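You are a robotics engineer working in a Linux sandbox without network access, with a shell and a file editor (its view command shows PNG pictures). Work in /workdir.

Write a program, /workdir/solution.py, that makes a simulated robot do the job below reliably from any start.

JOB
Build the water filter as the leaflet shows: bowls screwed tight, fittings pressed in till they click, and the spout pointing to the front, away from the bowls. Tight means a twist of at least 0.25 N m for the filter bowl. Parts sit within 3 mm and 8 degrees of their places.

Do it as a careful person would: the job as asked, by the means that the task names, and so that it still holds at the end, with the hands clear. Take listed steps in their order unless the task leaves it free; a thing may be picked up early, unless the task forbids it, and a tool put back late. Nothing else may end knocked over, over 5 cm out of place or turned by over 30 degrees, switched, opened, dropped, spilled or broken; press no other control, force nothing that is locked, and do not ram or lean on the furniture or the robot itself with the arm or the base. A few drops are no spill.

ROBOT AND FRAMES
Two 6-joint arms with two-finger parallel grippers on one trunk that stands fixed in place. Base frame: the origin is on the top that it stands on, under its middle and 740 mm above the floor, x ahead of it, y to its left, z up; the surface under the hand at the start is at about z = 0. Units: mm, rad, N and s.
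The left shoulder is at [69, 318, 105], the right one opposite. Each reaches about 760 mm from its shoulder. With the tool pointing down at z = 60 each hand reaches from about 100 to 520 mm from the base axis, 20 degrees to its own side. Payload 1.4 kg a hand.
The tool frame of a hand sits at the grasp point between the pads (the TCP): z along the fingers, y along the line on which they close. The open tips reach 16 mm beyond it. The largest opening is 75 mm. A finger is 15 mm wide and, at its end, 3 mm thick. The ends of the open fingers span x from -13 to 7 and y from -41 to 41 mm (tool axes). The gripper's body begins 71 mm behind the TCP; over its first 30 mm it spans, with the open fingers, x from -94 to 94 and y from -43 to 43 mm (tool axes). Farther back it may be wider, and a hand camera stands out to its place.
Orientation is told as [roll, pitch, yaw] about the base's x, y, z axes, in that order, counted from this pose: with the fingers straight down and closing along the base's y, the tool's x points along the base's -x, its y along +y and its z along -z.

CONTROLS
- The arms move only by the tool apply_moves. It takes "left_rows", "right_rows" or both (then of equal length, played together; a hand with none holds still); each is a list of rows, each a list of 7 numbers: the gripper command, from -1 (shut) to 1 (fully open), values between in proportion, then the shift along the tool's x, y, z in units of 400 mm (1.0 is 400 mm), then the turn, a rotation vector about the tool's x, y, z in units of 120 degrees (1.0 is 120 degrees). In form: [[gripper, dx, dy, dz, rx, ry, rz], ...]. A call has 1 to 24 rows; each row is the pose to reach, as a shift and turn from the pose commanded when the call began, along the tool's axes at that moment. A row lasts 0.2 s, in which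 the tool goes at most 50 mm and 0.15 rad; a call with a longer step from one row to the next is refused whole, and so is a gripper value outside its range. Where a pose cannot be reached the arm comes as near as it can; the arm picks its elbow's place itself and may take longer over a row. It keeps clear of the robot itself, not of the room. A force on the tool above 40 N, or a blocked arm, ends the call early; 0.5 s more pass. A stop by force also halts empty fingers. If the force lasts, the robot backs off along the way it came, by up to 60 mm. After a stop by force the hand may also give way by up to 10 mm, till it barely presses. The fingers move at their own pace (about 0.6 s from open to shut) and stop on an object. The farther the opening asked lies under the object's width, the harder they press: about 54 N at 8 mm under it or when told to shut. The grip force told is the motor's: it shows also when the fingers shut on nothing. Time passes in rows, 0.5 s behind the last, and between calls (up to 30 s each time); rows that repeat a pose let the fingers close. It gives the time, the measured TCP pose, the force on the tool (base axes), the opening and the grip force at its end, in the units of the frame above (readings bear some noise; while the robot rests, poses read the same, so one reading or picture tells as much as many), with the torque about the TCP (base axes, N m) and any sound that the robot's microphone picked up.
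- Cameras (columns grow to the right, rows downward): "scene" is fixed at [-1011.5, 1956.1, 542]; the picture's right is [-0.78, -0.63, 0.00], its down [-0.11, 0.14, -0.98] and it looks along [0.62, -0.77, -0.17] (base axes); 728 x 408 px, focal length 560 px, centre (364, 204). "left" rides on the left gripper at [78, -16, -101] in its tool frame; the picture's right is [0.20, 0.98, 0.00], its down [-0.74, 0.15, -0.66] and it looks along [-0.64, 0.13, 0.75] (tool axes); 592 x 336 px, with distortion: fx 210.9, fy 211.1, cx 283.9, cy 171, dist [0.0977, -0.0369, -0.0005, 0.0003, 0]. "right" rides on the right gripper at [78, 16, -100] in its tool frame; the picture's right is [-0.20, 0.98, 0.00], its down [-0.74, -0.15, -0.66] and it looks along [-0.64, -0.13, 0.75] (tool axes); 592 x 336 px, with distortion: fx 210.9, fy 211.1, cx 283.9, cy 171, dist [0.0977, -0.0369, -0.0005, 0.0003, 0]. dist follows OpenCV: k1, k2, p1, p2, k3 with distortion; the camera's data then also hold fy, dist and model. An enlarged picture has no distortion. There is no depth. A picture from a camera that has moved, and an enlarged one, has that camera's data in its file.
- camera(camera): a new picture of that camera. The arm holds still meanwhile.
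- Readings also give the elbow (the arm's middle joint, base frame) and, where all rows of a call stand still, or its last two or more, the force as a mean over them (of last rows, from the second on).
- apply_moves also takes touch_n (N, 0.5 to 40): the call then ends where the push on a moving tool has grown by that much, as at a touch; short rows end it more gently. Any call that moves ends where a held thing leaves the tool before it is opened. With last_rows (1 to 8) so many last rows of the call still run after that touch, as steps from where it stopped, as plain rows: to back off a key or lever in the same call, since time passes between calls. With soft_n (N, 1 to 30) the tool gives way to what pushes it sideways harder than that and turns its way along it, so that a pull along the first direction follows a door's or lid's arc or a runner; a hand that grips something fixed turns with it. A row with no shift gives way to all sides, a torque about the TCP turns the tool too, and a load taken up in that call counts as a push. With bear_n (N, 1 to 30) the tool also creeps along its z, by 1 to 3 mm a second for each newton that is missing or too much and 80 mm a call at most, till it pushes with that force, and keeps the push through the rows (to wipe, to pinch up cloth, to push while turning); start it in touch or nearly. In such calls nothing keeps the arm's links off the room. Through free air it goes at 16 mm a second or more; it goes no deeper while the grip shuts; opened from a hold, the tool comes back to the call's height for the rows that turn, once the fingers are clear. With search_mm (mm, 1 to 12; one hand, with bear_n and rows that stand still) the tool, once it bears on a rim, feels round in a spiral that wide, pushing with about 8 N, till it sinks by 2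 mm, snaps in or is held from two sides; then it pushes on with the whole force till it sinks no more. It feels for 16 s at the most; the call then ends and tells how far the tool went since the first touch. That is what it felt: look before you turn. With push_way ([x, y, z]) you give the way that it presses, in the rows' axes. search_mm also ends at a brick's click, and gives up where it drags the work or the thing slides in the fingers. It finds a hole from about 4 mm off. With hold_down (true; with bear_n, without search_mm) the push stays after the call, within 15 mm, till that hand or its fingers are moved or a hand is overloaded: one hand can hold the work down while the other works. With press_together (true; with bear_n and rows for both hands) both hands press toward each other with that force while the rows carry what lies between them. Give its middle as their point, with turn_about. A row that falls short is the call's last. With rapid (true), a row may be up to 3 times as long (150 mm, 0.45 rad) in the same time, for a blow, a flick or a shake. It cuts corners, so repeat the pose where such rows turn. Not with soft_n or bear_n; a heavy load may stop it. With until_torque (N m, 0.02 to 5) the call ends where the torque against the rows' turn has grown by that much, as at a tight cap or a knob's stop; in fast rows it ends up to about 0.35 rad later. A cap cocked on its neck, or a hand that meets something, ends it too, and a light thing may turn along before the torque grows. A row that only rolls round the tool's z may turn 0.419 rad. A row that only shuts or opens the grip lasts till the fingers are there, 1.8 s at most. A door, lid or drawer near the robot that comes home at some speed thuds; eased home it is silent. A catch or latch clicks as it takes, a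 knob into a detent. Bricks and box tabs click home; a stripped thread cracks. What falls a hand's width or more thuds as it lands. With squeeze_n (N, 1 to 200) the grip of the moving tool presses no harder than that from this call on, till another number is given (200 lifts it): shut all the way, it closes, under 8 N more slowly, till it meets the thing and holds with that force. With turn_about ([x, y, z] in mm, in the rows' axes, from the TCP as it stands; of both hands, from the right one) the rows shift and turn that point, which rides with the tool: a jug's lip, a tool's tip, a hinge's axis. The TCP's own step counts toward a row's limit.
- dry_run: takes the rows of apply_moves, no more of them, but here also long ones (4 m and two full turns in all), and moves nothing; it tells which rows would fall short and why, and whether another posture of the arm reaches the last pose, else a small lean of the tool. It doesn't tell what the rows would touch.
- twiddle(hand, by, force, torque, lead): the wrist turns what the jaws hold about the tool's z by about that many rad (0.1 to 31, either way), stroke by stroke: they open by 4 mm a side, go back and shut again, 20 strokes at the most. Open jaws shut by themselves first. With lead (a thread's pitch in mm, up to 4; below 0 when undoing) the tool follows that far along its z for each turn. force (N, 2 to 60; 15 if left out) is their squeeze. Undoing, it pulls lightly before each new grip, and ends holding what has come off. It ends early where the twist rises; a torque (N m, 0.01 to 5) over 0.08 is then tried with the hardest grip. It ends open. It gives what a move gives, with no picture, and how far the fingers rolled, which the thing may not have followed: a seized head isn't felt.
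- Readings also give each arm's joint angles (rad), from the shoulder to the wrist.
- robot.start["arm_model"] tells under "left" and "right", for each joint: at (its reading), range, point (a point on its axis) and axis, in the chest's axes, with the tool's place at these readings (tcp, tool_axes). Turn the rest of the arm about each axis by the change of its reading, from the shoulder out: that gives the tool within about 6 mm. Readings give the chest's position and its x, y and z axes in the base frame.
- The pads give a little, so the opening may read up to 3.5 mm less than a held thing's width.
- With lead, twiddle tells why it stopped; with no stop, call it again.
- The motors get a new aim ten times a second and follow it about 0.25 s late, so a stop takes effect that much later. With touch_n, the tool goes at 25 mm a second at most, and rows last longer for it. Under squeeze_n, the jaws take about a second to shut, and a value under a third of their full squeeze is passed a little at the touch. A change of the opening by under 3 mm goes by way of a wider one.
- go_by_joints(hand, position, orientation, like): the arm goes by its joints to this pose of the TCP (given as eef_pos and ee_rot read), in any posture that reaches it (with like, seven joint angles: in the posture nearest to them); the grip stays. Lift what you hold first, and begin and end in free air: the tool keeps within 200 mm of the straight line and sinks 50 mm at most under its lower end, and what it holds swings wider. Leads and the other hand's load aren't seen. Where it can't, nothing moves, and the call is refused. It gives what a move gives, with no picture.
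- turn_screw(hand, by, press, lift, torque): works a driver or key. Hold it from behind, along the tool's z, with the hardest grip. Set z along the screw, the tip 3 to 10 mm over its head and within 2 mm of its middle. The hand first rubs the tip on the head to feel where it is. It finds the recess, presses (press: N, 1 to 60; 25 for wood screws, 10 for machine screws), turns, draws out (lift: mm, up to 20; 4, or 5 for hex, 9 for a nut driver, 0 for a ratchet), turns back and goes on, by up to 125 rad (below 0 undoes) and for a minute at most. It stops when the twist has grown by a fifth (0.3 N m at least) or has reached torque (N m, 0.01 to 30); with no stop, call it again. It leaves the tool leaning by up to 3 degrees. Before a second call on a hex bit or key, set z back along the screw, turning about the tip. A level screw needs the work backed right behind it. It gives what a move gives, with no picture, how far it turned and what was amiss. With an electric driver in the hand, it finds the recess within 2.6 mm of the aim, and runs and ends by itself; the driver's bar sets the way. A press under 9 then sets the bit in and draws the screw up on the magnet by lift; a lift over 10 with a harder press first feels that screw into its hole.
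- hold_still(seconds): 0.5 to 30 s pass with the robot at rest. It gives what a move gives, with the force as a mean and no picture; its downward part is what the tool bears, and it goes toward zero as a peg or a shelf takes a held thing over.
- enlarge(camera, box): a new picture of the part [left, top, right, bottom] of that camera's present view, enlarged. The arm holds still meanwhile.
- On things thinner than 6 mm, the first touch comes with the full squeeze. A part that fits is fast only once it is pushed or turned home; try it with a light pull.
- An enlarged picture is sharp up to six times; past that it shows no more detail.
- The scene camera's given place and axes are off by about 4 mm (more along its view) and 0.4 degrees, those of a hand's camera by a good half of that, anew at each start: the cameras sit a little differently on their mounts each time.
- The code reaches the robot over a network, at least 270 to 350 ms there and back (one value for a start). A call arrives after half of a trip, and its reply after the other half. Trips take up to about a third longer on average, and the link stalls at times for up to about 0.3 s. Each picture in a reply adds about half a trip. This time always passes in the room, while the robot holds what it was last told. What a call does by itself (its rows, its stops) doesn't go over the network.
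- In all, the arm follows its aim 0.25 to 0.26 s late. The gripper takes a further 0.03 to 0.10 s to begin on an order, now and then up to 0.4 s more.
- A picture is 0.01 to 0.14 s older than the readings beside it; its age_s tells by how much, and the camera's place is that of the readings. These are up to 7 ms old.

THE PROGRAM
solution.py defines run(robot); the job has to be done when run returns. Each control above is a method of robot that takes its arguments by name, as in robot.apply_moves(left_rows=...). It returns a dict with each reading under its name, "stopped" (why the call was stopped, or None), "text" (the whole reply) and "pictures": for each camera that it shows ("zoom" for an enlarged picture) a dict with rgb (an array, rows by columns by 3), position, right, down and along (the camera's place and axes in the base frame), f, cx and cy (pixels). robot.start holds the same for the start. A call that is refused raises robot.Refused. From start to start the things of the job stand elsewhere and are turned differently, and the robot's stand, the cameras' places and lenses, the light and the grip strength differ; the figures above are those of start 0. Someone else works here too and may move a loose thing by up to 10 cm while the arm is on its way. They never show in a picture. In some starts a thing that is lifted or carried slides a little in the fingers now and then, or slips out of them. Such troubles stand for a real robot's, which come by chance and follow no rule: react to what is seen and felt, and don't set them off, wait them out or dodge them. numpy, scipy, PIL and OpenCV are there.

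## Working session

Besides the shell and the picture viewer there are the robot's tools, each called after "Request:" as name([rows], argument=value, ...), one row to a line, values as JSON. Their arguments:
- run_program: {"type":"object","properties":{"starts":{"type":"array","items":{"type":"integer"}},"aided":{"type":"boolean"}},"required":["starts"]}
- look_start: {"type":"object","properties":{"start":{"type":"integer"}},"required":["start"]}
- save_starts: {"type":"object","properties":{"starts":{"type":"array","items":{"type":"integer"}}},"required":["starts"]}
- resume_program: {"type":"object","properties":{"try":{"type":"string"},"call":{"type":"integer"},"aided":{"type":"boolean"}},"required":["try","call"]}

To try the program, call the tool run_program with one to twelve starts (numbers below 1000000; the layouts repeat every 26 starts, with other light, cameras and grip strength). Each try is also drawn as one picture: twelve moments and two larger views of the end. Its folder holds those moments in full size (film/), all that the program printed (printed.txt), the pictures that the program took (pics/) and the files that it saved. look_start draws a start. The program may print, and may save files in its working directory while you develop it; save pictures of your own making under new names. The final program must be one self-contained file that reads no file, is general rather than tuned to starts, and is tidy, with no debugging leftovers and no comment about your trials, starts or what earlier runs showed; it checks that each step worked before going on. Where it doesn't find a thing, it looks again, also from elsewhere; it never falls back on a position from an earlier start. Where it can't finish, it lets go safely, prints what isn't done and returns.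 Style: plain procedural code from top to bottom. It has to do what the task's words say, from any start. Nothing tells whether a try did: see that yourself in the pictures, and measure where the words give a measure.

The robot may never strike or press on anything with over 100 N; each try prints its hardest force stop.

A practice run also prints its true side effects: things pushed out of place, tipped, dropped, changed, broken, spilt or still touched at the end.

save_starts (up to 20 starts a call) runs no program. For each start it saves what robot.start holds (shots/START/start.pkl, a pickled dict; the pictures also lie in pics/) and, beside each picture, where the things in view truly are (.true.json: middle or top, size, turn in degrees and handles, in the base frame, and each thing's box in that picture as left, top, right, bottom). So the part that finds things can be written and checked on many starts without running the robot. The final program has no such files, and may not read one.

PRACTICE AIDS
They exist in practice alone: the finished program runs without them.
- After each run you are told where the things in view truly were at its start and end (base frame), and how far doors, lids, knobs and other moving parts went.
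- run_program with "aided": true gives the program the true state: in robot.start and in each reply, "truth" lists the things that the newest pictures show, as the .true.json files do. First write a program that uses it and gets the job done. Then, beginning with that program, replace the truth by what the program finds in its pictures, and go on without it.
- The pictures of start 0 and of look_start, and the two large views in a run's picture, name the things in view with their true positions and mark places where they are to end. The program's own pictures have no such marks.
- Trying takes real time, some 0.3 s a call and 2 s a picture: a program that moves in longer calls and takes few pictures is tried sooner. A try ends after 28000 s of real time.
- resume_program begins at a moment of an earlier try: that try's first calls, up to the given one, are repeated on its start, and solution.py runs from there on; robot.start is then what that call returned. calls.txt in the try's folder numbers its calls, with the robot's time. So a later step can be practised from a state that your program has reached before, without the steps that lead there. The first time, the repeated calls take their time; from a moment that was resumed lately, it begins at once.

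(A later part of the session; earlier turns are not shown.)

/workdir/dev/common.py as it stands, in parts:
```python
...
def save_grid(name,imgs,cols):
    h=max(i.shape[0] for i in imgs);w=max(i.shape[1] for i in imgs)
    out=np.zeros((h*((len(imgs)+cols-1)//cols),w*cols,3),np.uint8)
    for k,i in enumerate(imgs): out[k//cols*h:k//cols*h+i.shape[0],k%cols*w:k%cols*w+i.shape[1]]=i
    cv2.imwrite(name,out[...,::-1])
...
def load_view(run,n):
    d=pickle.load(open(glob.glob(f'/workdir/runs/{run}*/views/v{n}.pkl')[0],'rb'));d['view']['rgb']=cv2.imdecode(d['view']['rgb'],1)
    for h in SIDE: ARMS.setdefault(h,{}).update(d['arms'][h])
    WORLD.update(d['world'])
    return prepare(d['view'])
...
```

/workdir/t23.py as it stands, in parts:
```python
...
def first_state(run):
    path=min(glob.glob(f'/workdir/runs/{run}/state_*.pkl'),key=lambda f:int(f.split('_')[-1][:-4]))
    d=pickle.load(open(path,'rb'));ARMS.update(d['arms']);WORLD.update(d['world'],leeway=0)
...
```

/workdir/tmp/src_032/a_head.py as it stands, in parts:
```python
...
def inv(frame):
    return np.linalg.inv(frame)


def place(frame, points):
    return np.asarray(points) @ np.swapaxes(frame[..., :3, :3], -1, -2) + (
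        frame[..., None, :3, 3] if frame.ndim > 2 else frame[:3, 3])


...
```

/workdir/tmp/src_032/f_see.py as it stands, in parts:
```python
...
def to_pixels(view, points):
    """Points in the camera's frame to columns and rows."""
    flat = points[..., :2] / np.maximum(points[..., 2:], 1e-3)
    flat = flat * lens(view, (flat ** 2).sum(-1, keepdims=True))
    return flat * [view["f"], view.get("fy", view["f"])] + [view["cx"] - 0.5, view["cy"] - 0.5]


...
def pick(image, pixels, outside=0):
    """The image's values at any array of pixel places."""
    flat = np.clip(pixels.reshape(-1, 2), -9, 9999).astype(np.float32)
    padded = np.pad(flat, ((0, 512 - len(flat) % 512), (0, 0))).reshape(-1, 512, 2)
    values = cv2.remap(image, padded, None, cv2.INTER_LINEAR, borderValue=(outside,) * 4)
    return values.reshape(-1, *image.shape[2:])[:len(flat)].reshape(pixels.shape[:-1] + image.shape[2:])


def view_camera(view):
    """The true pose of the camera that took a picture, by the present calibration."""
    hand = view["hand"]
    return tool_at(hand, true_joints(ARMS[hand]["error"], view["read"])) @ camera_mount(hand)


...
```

```bash
cd /workdir; cat src/z_run.py; cat dev/trace.py dev/m4.py; cat tr.sh vw.py t23.py
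```

```text
# ---------------------------------------------------------------- the job

MOVES_PER_STEP = 16
HELD_TRIES = 2


def begin(robot):
    """Takes stock of the arms and raises both from the table."""
    WORLD.update(robot=robot, base=None, base_moved=False, fitted=[], loose=[], sightings=[], doubted=[],
                 last_spot=None, clutter=None, clicked=False, variety=0, leeway=0, shunned=[],
                 fixtures=[block(shift(300, 100, 0), (400, 700, 145)), block(shift(700, 100, 0), (130, 700, 300))])
    for hand in SIDE:
        ARMS[hand] = {"error": np.zeros(len(ERROR_SPREAD)), "play": np.zeros(6), "way": np.zeros(6),
                      "sag": np.zeros(6), "grip": 1.0, "held": None, "lost": True,
                      "lens": robot.start["pictures"][hand]}
    take_readings(robot.start)
    for hand, arm in ARMS.items():
        arm["order"] = arm["read"].copy()
        arm["mount"] = inv(tool_now(hand)) @ camera_pose(arm["lens"])
    for hand in SIDE:
        tool, heading = tool_now(hand), about(2, ARMS[hand]["read"][0])
        lean = heading @ about(1, -28 * DEG) @ inv(heading)
        glide(hand, pose((lean @ tool)[:3, :3], tool[:3, 3] + [0, 0, 95]), 25)
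        renew_order(hand)


def survey():
    """Looks over the whole table with both hands."""
    seen, views = np.zeros(len(TABLE)), []
    for hand in SIDE:
        park(other_hand(hand))
        views += survey_arm(hand, seen)
    if WORLD["base"] is None:
        raise Trouble("the filter base wasn't found")
    take_stock(views)


def find_base():
    """Finds the base anew after it has been moved."""
    views = look_around(WORLD["base"][:3, 3], 150, 3)
    guesses = [WORLD["base"]] + [on_table(found["pose"]) for found in map(sight_base, views) if found]
    best = {"score": 0.0}
    for frame in guesses + [WORLD["base"] @ about(2, turn * DEG) for turn in (-7, 7, -14, 14)]:
        for reach in (7, 3):
            result = fit(views, assembly(), frame, (8, 8, 3, 0.01, 0.01, 0.06), reach)
            frame = result["pose"]
        best = max(best, result, key=lambda result: result["score"])
    if best["score"] < 0.3:
        raise Trouble("the filter base wasn't found")
    WORLD.update(base=on_table(best["pose"]), base_moved=False)


def look_for(kind, colour):
    """Looks for whatever has gone missing near where it was last, and for the wanted part everywhere."""
    spot, WORLD["last_spot"] = WORLD["last_spot"], None
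    if spot is not None and missing_parts():
        find_parts(chart(look_around(spot, 110, 4), spot[:2] - 180, spot[:2] + 180), 0.06, True)
    if not any((part["kind"], part["colour"]) == (kind, colour) for part in WORLD["loose"]):
        survey()


def holder():
    return next((hand for hand, arm in ARMS.items() if arm["held"]), None)


def put_aside(hand):
    """Lays the held part down where that is easiest as it is held."""
    held = ARMS[hand]["held"]
    kind, stations = held["kind"], free_stations(held)
    spins = about(2, np.zeros(1) if kind == "spout" else SPINS)
    worth = [rate(hand, kind, station @ spins @ inv(held["in_hand"]), 25, station_obstacles(hand, held, station)).max()
             for station in stations]
    lay_down(hand, stations[np.argmax(worth)] if any(worth) else held["pose"])


def check_seated(hand, part, seat):
    """Looks whether a part that was let go sits in its place. For a part that clicked or got tight it is
    enough that the pictures show nothing else."""
    kind, expected = part["kind"], WORLD["base"] @ seat
    for from_above in (True,) if kind == "spout" else (False, True):
        views = (look_around(middle_of(kind, expected), 50, 2) if from_above
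                 else [take_view(hand), take_view(hand, extent(kind, expected, 12))])
        frame = measure_seat(views, seat, part_rods(kind, expected))
        result = best_fit(views, kind, frame @ shift(0, 0, np.array([0, 4, 8])), (1.5, 1.5, 3, 0.03, 0.03, 0.05),
                          2.5, base_obstacles())
        off = inv(frame) @ result["pose"]
        in_place = (np.linalg.norm(off[:3, 3]) < 2.8 and off[2, 2] > np.cos(6 * DEG)
                    and (kind != "spout" or abs(spin_of(off)) < 5 * DEG))
        if result["score"] > 0.33 and in_place:
            return
    if result["score"] > 0.45:
        part["pose"] = result["pose"]
        raise Trouble(f"the {kind} doesn't sit right")
    if kind in ("ring", "cartridge") and not (in_place and result["score"] > 0.2):
        forget(part)
        raise Trouble(f"the {kind} isn't in its place")


def work_on(kind, colour, seat):
    """Makes one move towards a step. Tells whether the step is done."""
    if WORLD["base_moved"]:
        find_base()
    hand, started = holder(), False
    if hand is None:
        look_for(kind, colour)
        plan = plan_step(kind, colour, seat)
        hand, part = plan["hand"], plan["part"]
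        park(other_hand(hand))
        take(hand, part, plan["grasp"])
        started = plan["station"] is None and kind != "ring" and is_started(part["pose"], kind, seat)
        if not started:
            lift(hand)
        if plan["station"] is not None:
            lay_down(hand, plan["station"])
            return False
    held = ARMS[hand]["held"]
    if (held["kind"], held["colour"]) != (kind, colour) or held["tries"] >= HELD_TRIES:
        put_aside(hand)
        return False

    if started:
        frame = look_at_work(hand, seat)
    else:
        bring_over(hand, release_pose(kind, seat), RISE[kind])
        if kind == "bowl":
            line_up(hand, seat, CARTRIDGE_TOP - seat[2, 3])
        frame = line_up(hand, seat, ENTRY[kind])
    if kind == "ring":
        lower(hand, frame, RING_DROP)
    elif kind == "cartridge":
        push(hand, lower(hand, frame, 0), frame[:3, 3], 3)
    elif kind == "bowl":
        screw_on(hand, frame)
    else:
        press_in(hand, frame)
        if not WORLD["clicked"] and (started or offset_from(hand, frame)[2] > 3):
            raise Trouble(f"the {kind} doesn't go home")
    part = let_go(hand, frame)
    if kind in ("nipple", "knob", "spout") and not WORLD["clicked"]:
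        raise Trouble(f"the {kind} hasn't clicked")
    check_seated(hand, part, seat)
    forget(part)
    WORLD["fitted"].append({"kind": kind, "seat": seat})
    return True


def recover(seat):
    """After a trouble: notes what the hands still hold, and draws them clear of the work."""
    for hand, arm in ARMS.items():
        held = arm["held"]
        if held and not is_holding(hand):
            WORLD["last_spot"] = middle_of(held["kind"], load_pose(hand))
            arm["held"] = held = None
        if held is None:
            if clearance(hand, joints_now(hand), arm["width"], thing_obstacles())[0] < 15:
                withdraw(hand, tool_now(hand) @ shift(0, 0, -BACK_OFF))
        elif is_started(load_pose(hand), held["kind"], seat) and (held["kind"] == "bowl" or WORLD["clicked"]):
            let_go(hand, load_pose(hand))
        else:
            held["tries"] += 1
            rise = RISE[held["kind"]] + 5 - offset_from(hand, WORLD["base"] @ seat)[2]
            withdraw(hand, shift(0, 0, max(rise, 0)) @ tool_now(hand))


def attempt(action, *arguments):
    """Runs an action and gives its result; if it meets a trouble, tells of it and gives None."""
    try:
        return action(*arguments)
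    except (Trouble, WORLD["robot"].Refused) as trouble:
        print(f"trouble: {trouble}")
        return None


def do_step(name, kind, colour, seat):
    """Works on a step till it is done, varying the way after a trouble. Tells whether it is done."""
    WORLD.update(variety=0, clicked=False)
    for _ in range(MOVES_PER_STEP):
        done = attempt(work_on, kind, colour, seat)
        if done:
            print(f"{name}: in place")
            return True
        if done is None:
            WORLD["variety"] += 0.05
            attempt(recover, seat)
    return False


def leave():
    """Puts down what is still held and raises the hands clear."""
    for _ in range(3):
        if holder():
            attempt(put_aside, holder())
    for hand in SIDE:
        attempt(park, hand)


def run(robot):
    attempt(begin, robot)
    for _ in range(3):
        if WORLD["clutter"] is None:
            attempt(survey)
    for step in STEPS if WORLD["clutter"] is not None else ():
        if not do_step(*step):
            break
    leave()
    left = [step[0] for step in STEPS[len(WORLD["fitted"]):]]
    print("not done: " + ", ".join(left) if left else "the water filter is built")
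import pickle,time,json,glob,os,sys,functools,traceback,resource
np.set_printoptions(precision=1,suppress=True,linewidth=170)
_T=[None];_N=[0];_LAST={};_QUIET=[False]
def log(*a):
    if _T[0] is None: _T[0]=open('trace.txt','w')
    _print(*a,file=_T[0],flush=True)
_print=print
def print(*a): log('PRINT',*a);_print(f"[{_N[0]}]",*a) if not str(a[0]).endswith('in place') or 'trouble' in str(a[0]) else None
def six(f): return (to_six(f)/[1,1,1,DEG,DEG,DEG]).round(1).tolist()
def slim(v): return {k:(cv2.imencode('.jpg',x,[1,97])[1] if k=='rgb' else x) for k,x in v.items() if k not in('smooth','open','grey')}
class Proxy:
    def __init__(s,r): s.r=r;s.start=r.start;s.Refused=r.Refused
    def __getattr__(s,name):
        def call(**k):
            out=getattr(s.r,name)(**k);_N[0]+=1;_LAST.update({k:v for k,v in out.items() if k!='pictures'})
            h=[x for x in SIDE if x+'_rows' in k or k.get('hand')==x]
            if name=='dry_run': log(f"  #{_N[0]} dry",out['text'][:200].replace('\n',' '))
            elif h:
                h=h[0];extra=[l for l in out['text'].splitlines() if not l.startswith(('left_','right_','chest','time')) and 'joints allow' not in l]
                log(f"  #{_N[0]} t={out['time']:.0f} {name[:5]} {h[0]} n={len(k.get(h+'_rows',[]))} p={out[h+'_eef_pos']} F={out[h+'_force']} M={out[h+'_moment']} w={out[h+'_width']} g={out[h+'_gripper_force']}",*extra)
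            else: log(f"  #{_N[0]} {name} {k}")
            return out
        return call
def _world(): return {k:v for k,v in WORLD.items() if k not in('robot','sightings','views')}
def checkpoint(tag=''):
    w=_world();w['sightings']=WORLD['sightings']
    pickle.dump(dict(world=w,arms=ARMS,n=_N[0],rng=RANDOM.bit_generator.state),open(f'state_{_N[0]}.pkl','wb'))
    log('CHECKPOINT',_N[0],tag,'cpu %.0f'%time.process_time(),'mem',resource.getrusage(0).ru_maxrss//1000,time.strftime('%H:%M:%S'))
def restore(path,robot):
    d=pickle.load(open(path,'rb'));ARMS.update(d['arms']);WORLD.update(d['world'],robot=robot);_N[0]=d['n'];RANDOM.bit_generator.state=d['rng']
    take_readings(robot.start)
def overlay(view,shape,frame,img=None,scale=1,colour=(255,255,0)):
    cam=view_camera(view)
    img=cv2.resize(view['rgb'],None,fx=scale,fy=scale,interpolation=cv2.INTER_CUBIC) if img is None else img
    p,_=outline(shape,place(inv(frame),cam[:3,3]),view['f'])
    loc=place(inv(cam)@frame,p)
    for u,v in (to_pixels(view,loc[loc[:,2]>10])+0.5)*scale-0.5:
        if abs(u)<5000 and abs(v)<5000: cv2.circle(img,(int(u*16),int(v*16)),8,colour,-1,cv2.LINE_AA,4)
    return img
_fit=fit;_BEST={}
def fit(views,shape,guess,*a,**k):
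    r=_fit(views,shape,guess,*a,**k)
    if not _QUIET[0]:
        log(f"    fit {len(views)}v {len(shape)}b s={r['score']:.2f} n={r['count']} d={six(inv(guess)@r['pose'])}")
        v=views[-1]
        if 'n' in v:
            for n in [n for n in _BEST if n<v['n']-3]: del _BEST[n]
            b=_BEST.setdefault(v['n'],{})
            if r['score']>b.get(len(shape),(0,0,-1))[2]: b[len(shape)]=(shape,r['pose'],r['score'])
            pickle.dump(b,open(f"views/f{v['n']}.pkl",'wb'))
    return r
_take_view=take_view
def take_view(*a,**k):
    v=_take_view(*a,**k);v['n']=_N[0];os.makedirs('views',exist_ok=True)
    w=_world();w.pop('clutter')
    pickle.dump(dict(view=slim(v),arms={h:{k:x for k,x in a.items() if k!='lens'} for h,a in ARMS.items()},world=w),open(f'views/v{_N[0]}.pkl','wb'))
    return v
def traced(f,quiet=False):
    @functools.wraps(f)
    def g(*a,**k):
        log(f.__name__,*[x if isinstance(x,(str,int,float)) else x.get('kind') for x in a if isinstance(x,(str,int,float,dict))])
        q=_QUIET[0];_QUIET[0]=q or quiet
        try: return f(*a,**k)
        finally: _QUIET[0]=q
    return g
for _n in 'take lift look_at_part bring_over let_go travel settle push measure_load line_up lay_down put_aside screw_on recover look_around find_base check_seated withdraw'.split(): globals()[_n]=traced(globals()[_n])
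for _n in 'survey find_parts'.split(): globals()[_n]=traced(globals()[_n],True)
def after(name,show):
    f=globals()[name]
    def g(*a,**k):
        r=f(*a,**k);log(*show(r,*a));return r
    globals()[name]=g
def _loose(): return ' '.join('%s/%s(%d,%d,%d|%d)%.2f'%(p['kind'][:4],p['colour'][:3],*middle_of(p['kind'],p['pose']),np.arccos(np.clip(p['pose'][2,2],-1,1))/DEG,p.get('worth',0)) for p in WORLD['loose'])
after('find_parts',lambda r,*a:('LOOSE',_loose(),'BASE',six(WORLD['base'])))
after('plan_step',lambda p,*a:('PLAN',a[0],a[1],p['part']['kind'],'%.2f'%p['worth'],p['hand'],'lean %.0f'%(np.arccos(-p['grasp'][2,2])/DEG),'z %.0f'%p['grasp'][2,3],'from',p['part']['pose'][:3,3],'station',None if p['station'] is None else six(p['station'])))
after('look_at_work',lambda f,hand,seat:('AT',six(inv(f)@load_pose(hand)),'seat off',six(inv(WORLD['base']@seat)@f)[:3]))
after('enter',lambda r,hand,m:('ENTER',r,offset_from(hand,m)))
after('stroke_range',lambda r,hand,f,g,s:('RANGE',(np.array(r)-s)/DEG))
after('turn_bowl',lambda r,hand,f,g,a,b,*st:('TURN %.2f of %.2f twist %.2f'%(a-r,a-b,twist(hand,f)),offset_from(hand,f),'z %.1f'%f[2,3]))
after('best_fit',lambda r,v,kind,g,*a:('BEST',kind,'%.2f'%r['score'],r['count'],six(inv(g[0])@r['pose'])))
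_send=send
def send(hand,*a,**k):
    try: return _send(hand,*a,**k)
    finally:
        e=(ARMS[hand]['order']-ARMS[hand]['read'])/DEG
        if np.abs(e).max()>2.8: log('LAG',e.round().astype(int).tolist())
_work_on=work_on
def work_on(kind,colour,seat):
    checkpoint(kind+' '+colour)
    return _work_on(kind,colour,seat)
_run=run
def guarded(f,*a):
    try: f(*a)
    except Exception: _print(traceback.format_exc()[-700:]);log(traceback.format_exc())
    log('END t=',_LAST.get('time'),'cpu %.0f'%time.process_time(),time.strftime('%H:%M:%S'))
def run(robot): guarded(_run,Proxy(robot))
def quick(robot,run,steps):
    """Skips the survey: takes calibration and places from the first checkpoint of an earlier run."""
    path=min(glob.glob(f'/workdir/runs/{run}/state_*.pkl'),key=lambda f:int(f.split('_')[-1][:-4]))
    d=pickle.load(open(path,'rb'));begin(robot)
    for h in SIDE: ARMS[h]['error']=d['arms'][h]['error']
    for h in SIDE: park(h)
    WORLD.update({k:d['world'][k] for k in('base','loose','fixtures','clutter')})
    STEPS[:]=[STEPS[k] for k in steps]+[s for k,s in enumerate(STEPS) if k not in steps]
    for step in STEPS[:len(steps)]:
        if not do_step(*step): break
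    leave()
def go_on(path,robot):
    restore(path,Proxy(robot))
    for step in STEPS[len(WORLD['fitted']):]:
        if not do_step(*step): break
    leave()
_push=push
FORCES=[7,5,4]
def push(hand,goal,point,force): _push(hand,goal,point,FORCES.pop(0))
def job(robot):
    quick(robot,'025_start14',[6,7,8])
def run(robot): guarded(job,Proxy(robot))
#!/bin/bash
# tr.sh run from to [full]
f=$(ls -d runs/$1*/trace.txt|head -1)
awk -v a=${2:-0} -v b=${3:-99999} '/^  #/{n=substr($1,2)+0} n>=a && n<=b' $f | if [ -z "$4" ]; then grep -v "^    fit\|^  #.* \(enlarge\|camera\)\|^  #[0-9]* t=.*g=[0-9.-]*$\|^travel\|^measure_\|^look_at_part\|^settle\|^withdraw\|^push\|^let_go\|^find_parts"; else grep -v "enlarge\|camera\|^measure_"; fi | cut -c1-${W:-230} | sed -e 's/ M=\[[^]]*\]//' -e 's/apply //' -e 's/ g=[0-9.-]*//' -e 's/ t=[0-9]*//' -e 's/, /,/g' -e 's/ cpu.*//' -e 's/\.0\([],]\)/\1/g' -e 's/; the commanded.*//'
# vw.py run n1 n2 ... : overlays of the best fits
from D import *
run=sys.argv[1];imgs=[]
for n in sys.argv[2:]:
    v=load_view(run,n);img=v['rgb'].copy();f=glob.glob(f'/workdir/runs/{run}*/views/f{n}.pkl')
    if f:
        for c,(sh,fr,s) in zip([(255,255,0),(0,255,255),(0,255,0)],pickle.load(open(f[0],'rb')).values()): img=overlay(v,sh,fr,img,colour=c)
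    cv2.putText(img,n,(5,20),0,0.7,(255,0,255),2);imgs.append(img)
save_grid('tmp/v.png',imgs,2 if len(imgs)<=6 else 3)
from D import *
def first_state(run):
    path=min(glob.glob(f'/workdir/runs/{run}/state_*.pkl'),key=lambda f:int(f.split('_')[-1][:-4]))
    d=pickle.load(open(path,'rb'));ARMS.update(d['arms']);WORLD.update(d['world'],leeway=0)
def plan_all(k,steps=STEPS):
    o=[];t=time.time()
    for name,kind,colour,seat in steps:
        for n in range(5):
            try: p=plan_step(kind,colour,seat)
            except Trouble as e: o.append(kind[:2]+'FAIL');break
            g=p['grasp'];txt='%s%.2f%s%d'%(p['part']['kind'][:2],p['worth'],p['hand'][0],np.arccos(-g[2,2])/DEG)
            if p['station'] is None: o.append(txt);WORLD['loose']=[q for q in WORLD['loose'] if q is not p['part']];break
            o.append(txt+'->(%d,%d,%d)'%(*middle_of(p['part']['kind'],p['station'])[:2],np.arccos(p['station'][2,2])/DEG));p['part']['pose']=p['station']
        WORLD['fitted'].append(dict(kind=kind,seat=seat))
    print(k,'%.0fs'%(time.time()-t),*o,flush=True)
if __name__=='__main__':
    for run in sys.argv[1:]:
        first_state(run);plan_all(run)
```

```bash
cd /workdir; ls runs | tail -30; grep -n "PRINT" runs/033_start61/trace.txt | head -30
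```

```text
025_start5
026_start1
027_start1
027_start25
027_start3
028_start14
029_start14
030_start1
030_start3
031_start10
031_start15
031_start18
031_start21
031_start24
031_start29
031_start30
031_start38
031_start51
031_start8
033_start57
033_start58
033_start59
033_start61
033_start63
033_start65
033_start66
033_start68
033_start69
033_start72
033_start75
198:PRINT hose nipple: in place
291:PRINT blue knob: in place
377:PRINT red knob: in place
460:PRINT seal ring 1: in place
564:PRINT seal ring 2: in place
671:PRINT seal ring 3: in place
757:PRINT sediment cartridge: in place
843:PRINT carbon cartridge: in place
888:PRINT trouble: the left arm ended short of its goal: stopped in row 4 (left hand): the held thing left the tool; the commanded pose is now the measured one
978:PRINT trouble: no orange cartridge was found
1055:PRINT trouble: no orange cartridge was found
1126:PRINT trouble: no orange cartridge was found
1195:PRINT trouble: no orange cartridge was found
1267:PRINT trouble: no orange cartridge was found
1339:PRINT trouble: no orange cartridge was found
1417:PRINT trouble: no orange cartridge was found
1490:PRINT trouble: no orange cartridge was found
1562:PRINT trouble: no orange cartridge was found
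1635:PRINT trouble: no orange cartridge was found
1708:PRINT trouble: no orange cartridge was found
1776:PRINT trouble: no orange cartridge was found
1850:PRINT trouble: no orange cartridge was found
1923:PRINT trouble: no orange cartridge was found
2024:PRINT trouble: the cartridge isn't where it was seen
2028:PRINT not done: ceramic cartridge, bowl 1, bowl 2, bowl 3, spout
```

```bash
cd /workdir; sed -n 844,905p runs/033_start61/trace.txt | grep -v "^    fit" | cut -c1-250; ls runs/033_start61 runs/033_start61/film
```

```text
CHECKPOINT 280 cartridge orange cpu 68 mem 241 20:45:50
PLAN cartridge orange cartridge 0.81 left lean 28 z 66 from [323.7 300.7  -0.9] station None
take left cartridge
travel left 53
  #281 t=563 go_by l n=0 p=[373.6, 116.2, 180.3] F=[-0.3, 0.3, -1.4] M=[-0.02, -0.04, 0.06] w=52.7 g=0.1
  #282 t=567 apply l n=15 p=[303.8, 274.9, 168.3] F=[3.5, -3.1, 3.4] M=[-0.08, -0.05, -0.06] w=52.7 g=0.1
  #283 t=569 apply l n=6 p=[303.9, 274.5, 122.5] F=[3.4, -0.4, 2.5] M=[-0.04, 0.09, -0.05] w=52.7 g=0.0
look_at_part left cartridge 5
  #284 enlarge {'camera': 'left', 'box': [149, 16, 419, 170]}
BEST cartridge 0.86 255 [0.3, -0.5, 1.3, 0.0, 0.1, -1.7]
  #285 t=571 apply l n=5 p=[312.3, 290.5, 92.1] F=[1.0, -1.2, 1.9] M=[0.03, 0.0, 0.05] w=52.7 g=0.1
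look_at_part left cartridge 2
  #286 enlarge {'camera': 'left', 'box': [146, 35, 413, 187]}
BEST cartridge 0.82 294 [-0.3, -0.5, -0.3, -0.0, 0.2, -5.7]
  #287 t=574 apply l n=6 p=[325.4, 298.5, 65.4] F=[0.4, -2.5, 2.1] M=[0.01, 0.07, 0.06] w=52.7 g=0.0
settle left 1.8
  #288 t=576 apply l n=7 p=[322.2, 296.8, 63.8] F=[0.1, -2.1, 2.2] M=[0.03, 0.05, 0.05] w=52.7 g=0.0
  #289 t=578 apply l n=7 p=[321.5, 299.8, 64.2] F=[0.8, -0.9, 2.5] M=[0.05, 0.01, 0.06] w=52.7 g=0.1
  #290 t=580 apply l n=4 p=[321.7, 299.6, 64.0] F=[0.2, -2.5, 4.8] M=[0.1, 0.1, 0.04] w=35.3 g=54.1
lift left
  #291 t=582 apply l n=6 p=[318.7, 299.6, 90.0] F=[-0.5, 0.2, -3.2] M=[0.05, -0.07, 0.04] w=35.2 g=52.8
  #292 enlarge {'camera': 'left', 'box': [132, 51, 434, 222]}
measure_load left None
bring_over left 28
travel left
  #293 t=586 apply l n=4 p=[321.4, 298.9, 172.2] F=[0.2, 0.2, -0.3] M=[0.01, 0.03, 0.02] w=0.0 g=38.6 stopped in row 4 (left hand): the held thing left the tool; the commanded pose is now the measured one
PRINT trouble: the left arm ended short of its goal: stopped in row 4 (left hand): the held thing left the tool; the commanded pose is now the measured one
recover
CHECKPOINT 293 cartridge orange cpu 70 mem 241 20:46:32
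look_around 110 4
travel left
  #294 t=587 go_by l n=0 p=[321.4, 298.9, 172.2] F=[-0.5, 0.2, 0.0] M=[0.02, 0.01, 0.03] w=0.0 g=38.7
  #295 t=591 apply l n=15 p=[331.5, 288.7, 282.1] F=[0.5, -0.7, -2.7] M=[0.07, 0.07, 0.03] w=0.0 g=38.1
  #296 camera {'camera': 'left'}
travel left
  #297 t=595 apply l n=14 p=[411.0, 457.0, 215.3] F=[-3.3, -3.1, -3.0] M=[-0.03, 0.0, -0.05] w=0.0 g=38.6
  #298 camera {'camera': 'left'}
travel left
  #299 t=601 apply l n=24 p=[281.3, 340.3, 186.3] F=[3.0, 1.0, 3.1] M=[-0.09, -0.06, 0.04] w=0.0 g=38.2
  #300 t=605 apply l n=13 p=[274.4, 346.4, 214.3] F=[2.4, 0.2, 2.1] M=[-0.1, -0.05, 0.04] w=0.0 g=38.5
  #301 camera {'camera': 'left'}
travel left
  #302 t=611 apply l n=24 p=[410.3, 295.3, 217.1] F=[-3.2, -1.1, -3.0] M=[0.05, 0.12, 0.0] w=0.0 g=38.3
  #303 t=614 apply l n=9 p=[452.0, 316.8, 251.6] F=[-3.7, -1.6, -3.6] M=[0.09, 0.09, 0.01] w=0.0 g=38.4
runs/033_start61:
calls.txt
film
film.png
pics
printed.txt
solution.py
state_106.pkl
state_137.pkl
state_161.pkl
state_183.pkl
state_206.pkl
state_232.pkl
state_256.pkl
state_280.pkl
state_293.pkl
state_350.pkl
state_399.pkl
state_444.pkl
state_487.pkl
state_532.pkl
state_578.pkl
state_627.pkl
state_673.pkl
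state_719.pkl
state_765.pkl
state_811.pkl
state_82.pkl
state_853.pkl
state_900.pkl
state_947.pkl
trace.txt
views

runs/033_start61/film:
00_0s.png
01_52s.png
02_107s.png
03_253s.png
04_399s.png
05_614s.png
06_849s.png
07_1054s.png
08_1307s.png
09_1794s.png
10_2212s.png
11_2672s.png
```

```bash
cd /workdir; for r in runs/03[13]_*; do echo "$r: $(grep -c 'left the tool' $r/trace.txt) $(grep 'PRINT trouble' $r/trace.txt | sort | uniq -c | cut -c1-110 | tr '\n' ';' | sed 's/PRINT trouble: //g; s/  */ /g')"; done; grep -l "left the tool" runs/*/trace.txt runs/*/printed.txt 2>/dev/null
```

```text
runs/031_start10: 0 
runs/031_start15: 0 
runs/031_start18: 0 
runs/031_start21: 0 
runs/031_start24: 0 
runs/031_start29: 0  1 the fingers don't get round the knob; 1 the fingers don't get round the spout; 1 the knob isn't where it was seen; 1 the left arm ended short of its goal: left hand out of reach, approached as far as the ; 1 the left arm ended short of its goal: left hand out of reach, approached as far as the ; 1 the left arm ended short of its goal: left hand out of reach, approached as far as the ; 1 the left arm ended short of its goal: left hand out of reach, approached as far as the ; 1 the left arm ended short of its goal: left hand out of reach, approached as far as the ; 1 the right arm ended short of its goal: right hand out of reach, approached as far as th; 1 the right arm ended short of its goal: right hand out of reach, approached as far as th; 1 the right arm ended short of its goal: right hand out of reach, approached as far as th; 1 the spout can't be placed as it is held;
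runs/031_start30: 0  1 the bowl isn't where it was seen;
runs/031_start38: 0  2 no clear way for the right arm; 1 the base isn't where it was seen; 1 the right arm ended short of its goal: right hand out of reach, approached as far as th;
runs/031_start51: 0 
runs/031_start8: 0 
runs/033_start57: 0  1 the bowl isn't where it was seen;
runs/033_start58: 0 
runs/033_start59: 0 
runs/033_start61: 2  14 no orange cartridge was found; 1 the cartridge isn't where it was seen; 1 the left arm ended short of its goal: stopped in row 4 (left hand): the held thing left;
runs/033_start63: 0  1 the bowl isn't where it was seen; 1 the right arm ended short of its goal: right hand out of reach, approached as far as th; 1 the right arm ended short of its goal: right hand out of reach, approached as far as th;
runs/033_start65: 0  1 the spout doesn't sit right;
runs/033_start66: 0 
runs/033_start68: 0  2 no orange nipple was found; 1 the spout doesn't sit right;
runs/033_start69: 0  1 the bowl isn't where it was seen; 1 the right arm ended short of its goal: right hand out of reach, approached as far as th; 1 the right arm ended short of its goal: right hand out of reach, approached as far as th; 1 the right arm ended short of its goal: right hand out of reach, approached as far as th;
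runs/033_start72: 0 
runs/033_start75: 0 
runs/022_start1/trace.txt
runs/025_start1/trace.txt
runs/033_start61/trace.txt
runs/022_start1/printed.txt
runs/025_start1/printed.txt
runs/033_start61/printed.txt
```

```bash
cd /workdir; for r in 022_start1 025_start1; do grep -B6 -A3 -m1 "left the tool" runs/$r/trace.txt | grep -v "^    fit" | cut -c1-220; echo; done; ./tr.sh 033_start68 0 260 | head -60
```

```text
TRUTH [{'name': 'filter bowl', 'centre': [466.0, 189.0, 93.0], 'size': [55.0, 55.0, 107.0], 'yaw': 90.0, 'tilt': 0, 'foot_top_z': [39.0, 146.0]}]
CHECKPOINT 488 
  #489 t=928 apply l n=4 p=[439.4, 181.9, 112.2] F=[-3.4, -2.1, 6.1] M=[-0.54, -0.54, 0.49] w=42.8 g=46.3
S 4.55 [5.2, -18.0, 1.8] behind 2.2 F [-3.4, -2.1, 6.1] M [-0.54, -0.54, 0.49] | read 0.51 
  #490 t=930 apply l n=4 p=[438.7, 183.0, 112.1] F=[-3.8, -3.2, 6.6] M=[-0.42, -0.53, 0.58] w=41.7 g=51.4
S 4.60 [4.5, -18.3, 1.9] behind 2.5 F [-3.8, -3.2, 6.6] M [-0.42, -0.53, 0.58] | read 0.63 
  #491 t=932 apply l n=4 p=[421.9, 189.0, 108.9] F=[-0.3, -1.4, 0.5] M=[0.05, -0.01, 0.0] w=0.0 g=41.2 stopped in row 4 (left hand): the held thing left the tool; the commanded pose is now the measured one

  #348 enlarge {'camera': 'left', 'box': [133, 42, 438, 215]}
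measure_load left None
bring_over left 28
travel left
  #349 t=678 apply l n=9 p=[586.4, 285.6, 257.3] F=[0.3, 0.0, 1.2] M=[0.01, -0.02, -0.04] w=0.0 g=40.4 stopped in row 8 (left hand): the held thing left the tool; the commanded pose is now the measured one
PRINT trouble: the left arm was stopped: stopped in row 8 (left hand): the held thing left the tool; the commanded pose is now the measured one
recover
CHECKPOINT 349 cartridge orange cpu 58 mem 506 16:00:07

survey
LOOSE bowl/blu(329,-125,53|0)0.40 bowl/blu(408,-105,53|0)0.36 bowl/blu(496,-106,52|0)0.36 cart/whi(317,385,43|0)0.36 cart/bla(516,372,42|0)0.38 cart/ora(309,284,40|0)0.52 ring/red(189,314,22|0)0.54 ring/red(199,229,22|0)0.52 ring/
CHECKPOINT 86 nipple orange
survey
LOOSE bowl/blu(329,-125,53|0)0.40 bowl/blu(408,-105,53|0)0.36 bowl/blu(496,-106,52|0)0.36 cart/whi(317,385,43|0)0.36 cart/bla(516,372,42|0)0.38 cart/ora(309,284,40|0)0.52 ring/red(189,314,22|0)0.54 ring/red(199,229,22|0)0.52 ring/
PRINT trouble: no orange nipple was found
recover
CHECKPOINT 133 nipple orange
survey
LOOSE bowl/blu(329,-125,53|0)0.40 bowl/blu(408,-105,53|0)0.36 bowl/blu(496,-106,52|0)0.36 cart/whi(317,385,43|0)0.36 cart/bla(516,372,42|0)0.38 cart/ora(309,284,40|0)0.52 ring/red(189,314,22|0)0.54 ring/red(199,229,22|0)0.52 ring/
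PRINT trouble: no orange nipple was found
recover
CHECKPOINT 182 nipple orange
survey
LOOSE bowl/blu(329,-125,53|0)0.40 bowl/blu(408,-105,53|0)0.36 bowl/blu(496,-106,52|0)0.36 cart/whi(317,385,43|0)0.36 cart/bla(516,372,42|0)0.38 cart/ora(309,284,40|0)0.52 ring/red(189,314,22|0)0.54 ring/red(199,229,22|0)0.52 ring/
PLAN nipple orange bowl 0.52 left lean 35 z 75 from [ 408.8 -105.1    0.1] station [255,540,0,0,0,0]
take left bowl
BEST bowl 0.77 234 [-0.4,0.7,0.4,-0.1,-0.3,0]
BEST bowl 0.72 253 [-0.4,0.1,-0.3,0.1,-0,0]
lift left
lay_down left
bring_over left 25
CHECKPOINT 251 nipple orange
PLAN nipple orange nipple 0.27 left lean 50 z 38 from [ 449.4 -158.8   -2.6] station None
take left nipple
BEST nipple 0.79 222 [-0.5,1.5,3.5,-1,-0.1,-0.4]
BEST nipple 0.86 283 [-0.2,-0.7,-0.6,0.3,0.5,-0.2]
```

```bash
cd /workdir; cat D.py; ls runs/033_start68/views | grep "^v" | sed 's/v//; s/.pkl//' | sort -n | tr '\n' ' ' | cut -c1-600; ls runs/033_start68/*.pkl; cat t15.py
```

```text
import glob as _g
for _f in sorted(_g.glob('/workdir/src/*.py'))+['/workdir/dev/common.py']:
    exec(compile(open(_f).read(),_f,'exec'))
7 8 12 13 18 20 21 23 24 26 27 29 30 32 36 38 39 41 42 44 46 48 49 52 55 60 61 63 64 66 67 71 72 74 75 77 78 80 82 83 86 89 91 93 95 97 100 102 104 107 110 113 115 117 119 121 124 126 129 131 133 137 139 141 144 146 148 151 153 155 157 159 161 164 166 168 171 175 178 180 182 185 187 189 191 193 195 198 200 202 204 206 208 210 212 214 219 222 224 226 228 234 236 241 245 256 258 263 267 268 277 278 281 283 288 291 292 300 301 304 306 310 313 314 322 323 326 328 332 336 337 346 347 350 352 356 360 361 370 371 374 376 380 384 385 393 394 397 399 403 406 407 416 417 421 423 427 430 431 440 441 444 
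runs/033_start68/state_133.pkl
runs/033_start68/state_182.pkl
runs/033_start68/state_251.pkl
runs/033_start68/state_278.pkl
runs/033_start68/state_301.pkl
runs/033_start68/state_323.pkl
runs/033_start68/state_347.pkl
runs/033_start68/state_371.pkl
runs/033_start68/state_394.pkl
runs/033_start68/state_417.pkl
runs/033_start68/state_441.pkl
runs/033_start68/state_464.pkl
runs/033_start68/state_568.pkl
runs/033_start68/state_658.pkl
runs/033_start68/state_777.pkl
runs/033_start68/state_805.pkl
runs/033_start68/state_86.pkl
from D import *
run=sys.argv[1]
path=min(glob.glob(f'/workdir/runs/{run}/state_*.pkl'),key=lambda f:int(f.split('_')[-1][:-4]));N=int(path.split('_')[-1][:-4])
ns=sorted(n for n in (int(f.split('/v')[-1][:-4]) for f in glob.glob(f'/workdir/runs/{run}/views/v*.pkl')) if n<=N)
imgs=[]
for n in ns:
    v=load_view(run,n)
    if v['f']>215: continue
    r=sight_base(v)
    f=fit([v],BASE,WORLD['base'],(5,5,5,.015,.015,.015),5) if WORLD['base'] is not None else {'score':0,'count':0}
    print(n,v['hand'],[len(colour_spots(v,c,PORT_TOP-5)) for c in('orange','blue','red')],r and '%.2f %d'%(r['score'],r['count']),'direct %.2f %d'%(f['score'],f['count']),v['grey']/64)
    img=v['rgb'].copy();cv2.putText(img,str(n),(5,20),0,0.7,(255,0,255),2);imgs.append(img)
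save_grid('tmp/v.png',imgs[:9],3)
```

```bash
cd /workdir; cat dev/common.py; cat > t25.py <<'E'
from D import *
from t23 import first_state
run=sys.argv[1];spot=np.array(eval(sys.argv[2]),float);lo,hi=int(sys.argv[3]),int(sys.argv[4])
ns=sorted(n for n in (int(f.split('/v')[-1][:-4]) for f in glob.glob(f'/workdir/runs/{run}/views/v*.pkl')) if lo<=n<=hi)
vs=[load_view(run,n) for n in ns];first_state(run)
imgs=[]
for n,v in zip(ns,vs):
    if v['f']>215: continue
    loc=place(inv(view_camera(v)),spot);p=to_pixels(v,loc)
    if loc[2]<20 or pick(v['open'],p[None])[0]<.5: continue
    c=cv2.getRectSubPix(v['rgb'],(90,70),tuple(p));c=cv2.resize(c,None,fx=3,fy=3,interpolation=cv2.INTER_CUBIC)
    cv2.putText(c,str(n),(5,20),0,0.7,(255,0,255),2);cv2.circle(c,(135,105),30,(255,255,0),1);imgs.append(c)
save_grid('tmp/v.png',imgs[:20],5)
E
python3 t25.py 033_start68 "(449,-159,30)" 0 182
```

```text
import pickle,time,json,glob,os,sys
np.set_printoptions(precision=1,suppress=True,linewidth=170)
def slim(v): return {k:x for k,x in v.items() if k not in('tone','open','colours','balanced')}
def truth_of(start):
    T={}
    for f in glob.glob(f'/workdir/shots/{start%26}/pics/*.true.json'):
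        j=json.load(open(f))['things']
        for t in j: T[(t['name'],tuple(t.get('centre',t.get('top',[0]))))]=t
    return list(T.values())
def load_survey(path,robot=None):
    d=pickle.load(open(path,'rb'))
    ARMS.update(d['arms'])
    for a in ARMS.values(): a['held']=None
    WORLD.update(robot=robot,base=d['base'],fitted=[],loose=[],clicked=False,shunned=[],variety=0,doubted=[],clutter=None,sightings=d['sightings'],
                 fixtures=[block(shift(300, 100, 0), (400, 700, 145)), block(shift(700, 100, 0), (130, 700, 300))])
    return [prepare(v) for v in d['views']]
def true_to_mine(start):
    b=[t for t in truth_of(start) if t['name']=='filter base'][0]
    return WORLD['base']@inv(shift(*b['centre'][:2],0)@about(2,b['yaw']*DEG))
def overlay(view,shape,frame,img=None,scale=1,colour=(255,255,0)):
    cam=view_camera(view)
    img=cv2.resize(view['rgb'],None,fx=scale,fy=scale,interpolation=cv2.INTER_CUBIC) if img is None else img
    p,_=outline(shape,place(inv(frame),cam[:3,3]),view['f'])
    loc=place(inv(cam)@frame,p)
    for u,v in (to_pixels(view,loc[loc[:,2]>10])+0.5)*scale-0.5:
        if abs(u)<5000 and abs(v)<5000: cv2.circle(img,(int(u*16),int(v*16)),8,colour,-1,cv2.LINE_AA,4)
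    return img
def save_grid(name,imgs,cols):
    h=max(i.shape[0] for i in imgs);w=max(i.shape[1] for i in imgs)
    out=np.zeros((h*((len(imgs)+cols-1)//cols),w*cols,3),np.uint8)
    for k,i in enumerate(imgs): out[k//cols*h:k//cols*h+i.shape[0],k%cols*w:k%cols*w+i.shape[1]]=i
    cv2.imwrite(name,out[...,::-1])
def draw_world(area=None,views=None,z=20):
    area=area or chart(views,(-40,-340),(660,700))
    level(area,z,0);img=np.clip(area['planes'][6.5*round(z/6.5)]['rgb']*1.4,0,255).astype(np.uint8)[::-1,::-1].copy()
    img=cv2.resize(img,None,fx=1.7,fy=1.7);x1,y1=area['spots'][-1,-1]
    for frame,half,rnd,_ in WORLD['fixtures']+solid_things():
        if rnd: P=np.array([(half[0]*np.cos(a),half[0]*np.sin(a),s*half[2]) for a in np.arange(16)*np.pi/8 for s in(-1,1)])
        else: P=np.array(list(itertools.product(*[(-h,h) for h in half])))
        P=place(frame,P);px=np.c_[(y1-P[:,1]),(x1-P[:,0])]*1.7/CELL
        cv2.polylines(img,[cv2.convexHull(px.astype(np.int32))],True,(255,255,0) if rnd else (255,0,255),1)
    return img
def raw_edges(shape,eye,steps):
    P=[];Dd=[]
    for (body,at),st in zip(shape,steps):
        p,d=lathe_edges(body,place(inv(at),eye),st);P.append(place(at,p));Dd.append(d@at[:3,:3].T)
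    return np.vstack(P),np.vstack(Dd)
def refine_shape(make,par,free,items,doubt,rounds=4,spread0=1.5):
    """items: [view, pose]"""
    for rnd in range(rounds):
        shape=make(**par);H=np.eye(len(free))*0.3;g=np.zeros(len(free));sc=[]
        for it in items:
            v=it[0];r=fit([v],shape,it[1],doubt,1.5);it[1]=r['pose'];sc.append(r['score'])
            if r['score']<0.3: continue
            cam=view_camera(v);F=inv(cam)@it[1];eye=inv(F)[:3,3]
            steps=[max(1.0,4*np.linalg.norm(place(inv(at),eye))/v['f']) for _,at in shape]
            p,d=raw_edges(shape,eye,steps)
            rays=p[:,None]+unit(eye-p)[:,None]*np.r_[0.7,1.5:15:1.5,15:120:5][:,None];k=pick(v['open'],to_pixels(v,place(F,p)))>.99
            for body,at in shape: k&=~is_inside(body,place(inv(at),rays)).any(1)
            px=to_pixels(v,place(F,p[k]));n=unit(to_pixels(v,place(F,p[k]+.1*d[k]))-px+1e-9)[:,::-1]*[1,-1]
            s=v['f']/np.linalg.norm(place(F,p[k]),axis=1).mean();sp=max(1,(spread0 if rnd<2 else .5)*s*.5)
            off,dis=find_edges(v,px,n,sp)
            pulls=np.stack([((to_pixels(v,place(F,p[k]+.01*e))-px)*n).sum(1) for e in np.eye(3)],1)/.01
            A=np.c_[pulls,np.cross(p[k],pulls)];B=[]
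            for name in free:
                p2=raw_edges(make(**dict(par,**{name:par[name]+1e-5})),eye,steps)[0]
                B.append(((p2[k]-p[k])*pulls).sum(1)/1e-5 if len(p2)==len(p) else 0*off)
            B=np.array(B).T;w=dis/(1+4*(off/sp)**2)/sp**2
            AA=A.T@(A*w[:,None])+np.diag(1/np.square(doubt));AB=A.T@(B*w[:,None])
            H+=B.T@(B*w[:,None])-AB.T@inv(AA)@AB;g+=B.T@(w*off)-AB.T@inv(AA)@(A.T@(w*off))
        for name,x in zip(free,np.linalg.solve(H,g)): par[name]+=1.3*x
        print('%.3f'%np.mean(sc),{k:round(float(par[k]),2) for k in free})
    print('  sd',np.sqrt(np.diag(inv(H))).round(2).tolist())
    return par
def six(f): return (to_six(f)/[1,1,1,DEG,DEG,DEG]).round(1).tolist()
def load_view(run,n):
    d=pickle.load(open(glob.glob(f'/workdir/runs/{run}*/views/v{n}.pkl')[0],'rb'));d['view']['rgb']=cv2.imdecode(d['view']['rgb'],1)
    for h in SIDE: ARMS.setdefault(h,{}).update(d['arms'][h])
    WORLD.update(d['world'])
    return prepare(d['view'])
def pinned(run,nz,nw,seat,kind,held=True):
    w=load_view(run,nw) if nw else None;v=load_view(run,nz)
    f=WORLD['base']@seat;hid=part_rods(kind,f)
    for s in (4,2,1.2,1): r=fit([v]+([w] if w else []),moved(inv(seat),BASE),f,(8,8,8,.03,.03,.03),s,hid);f=r['pose']
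    return v,f
```

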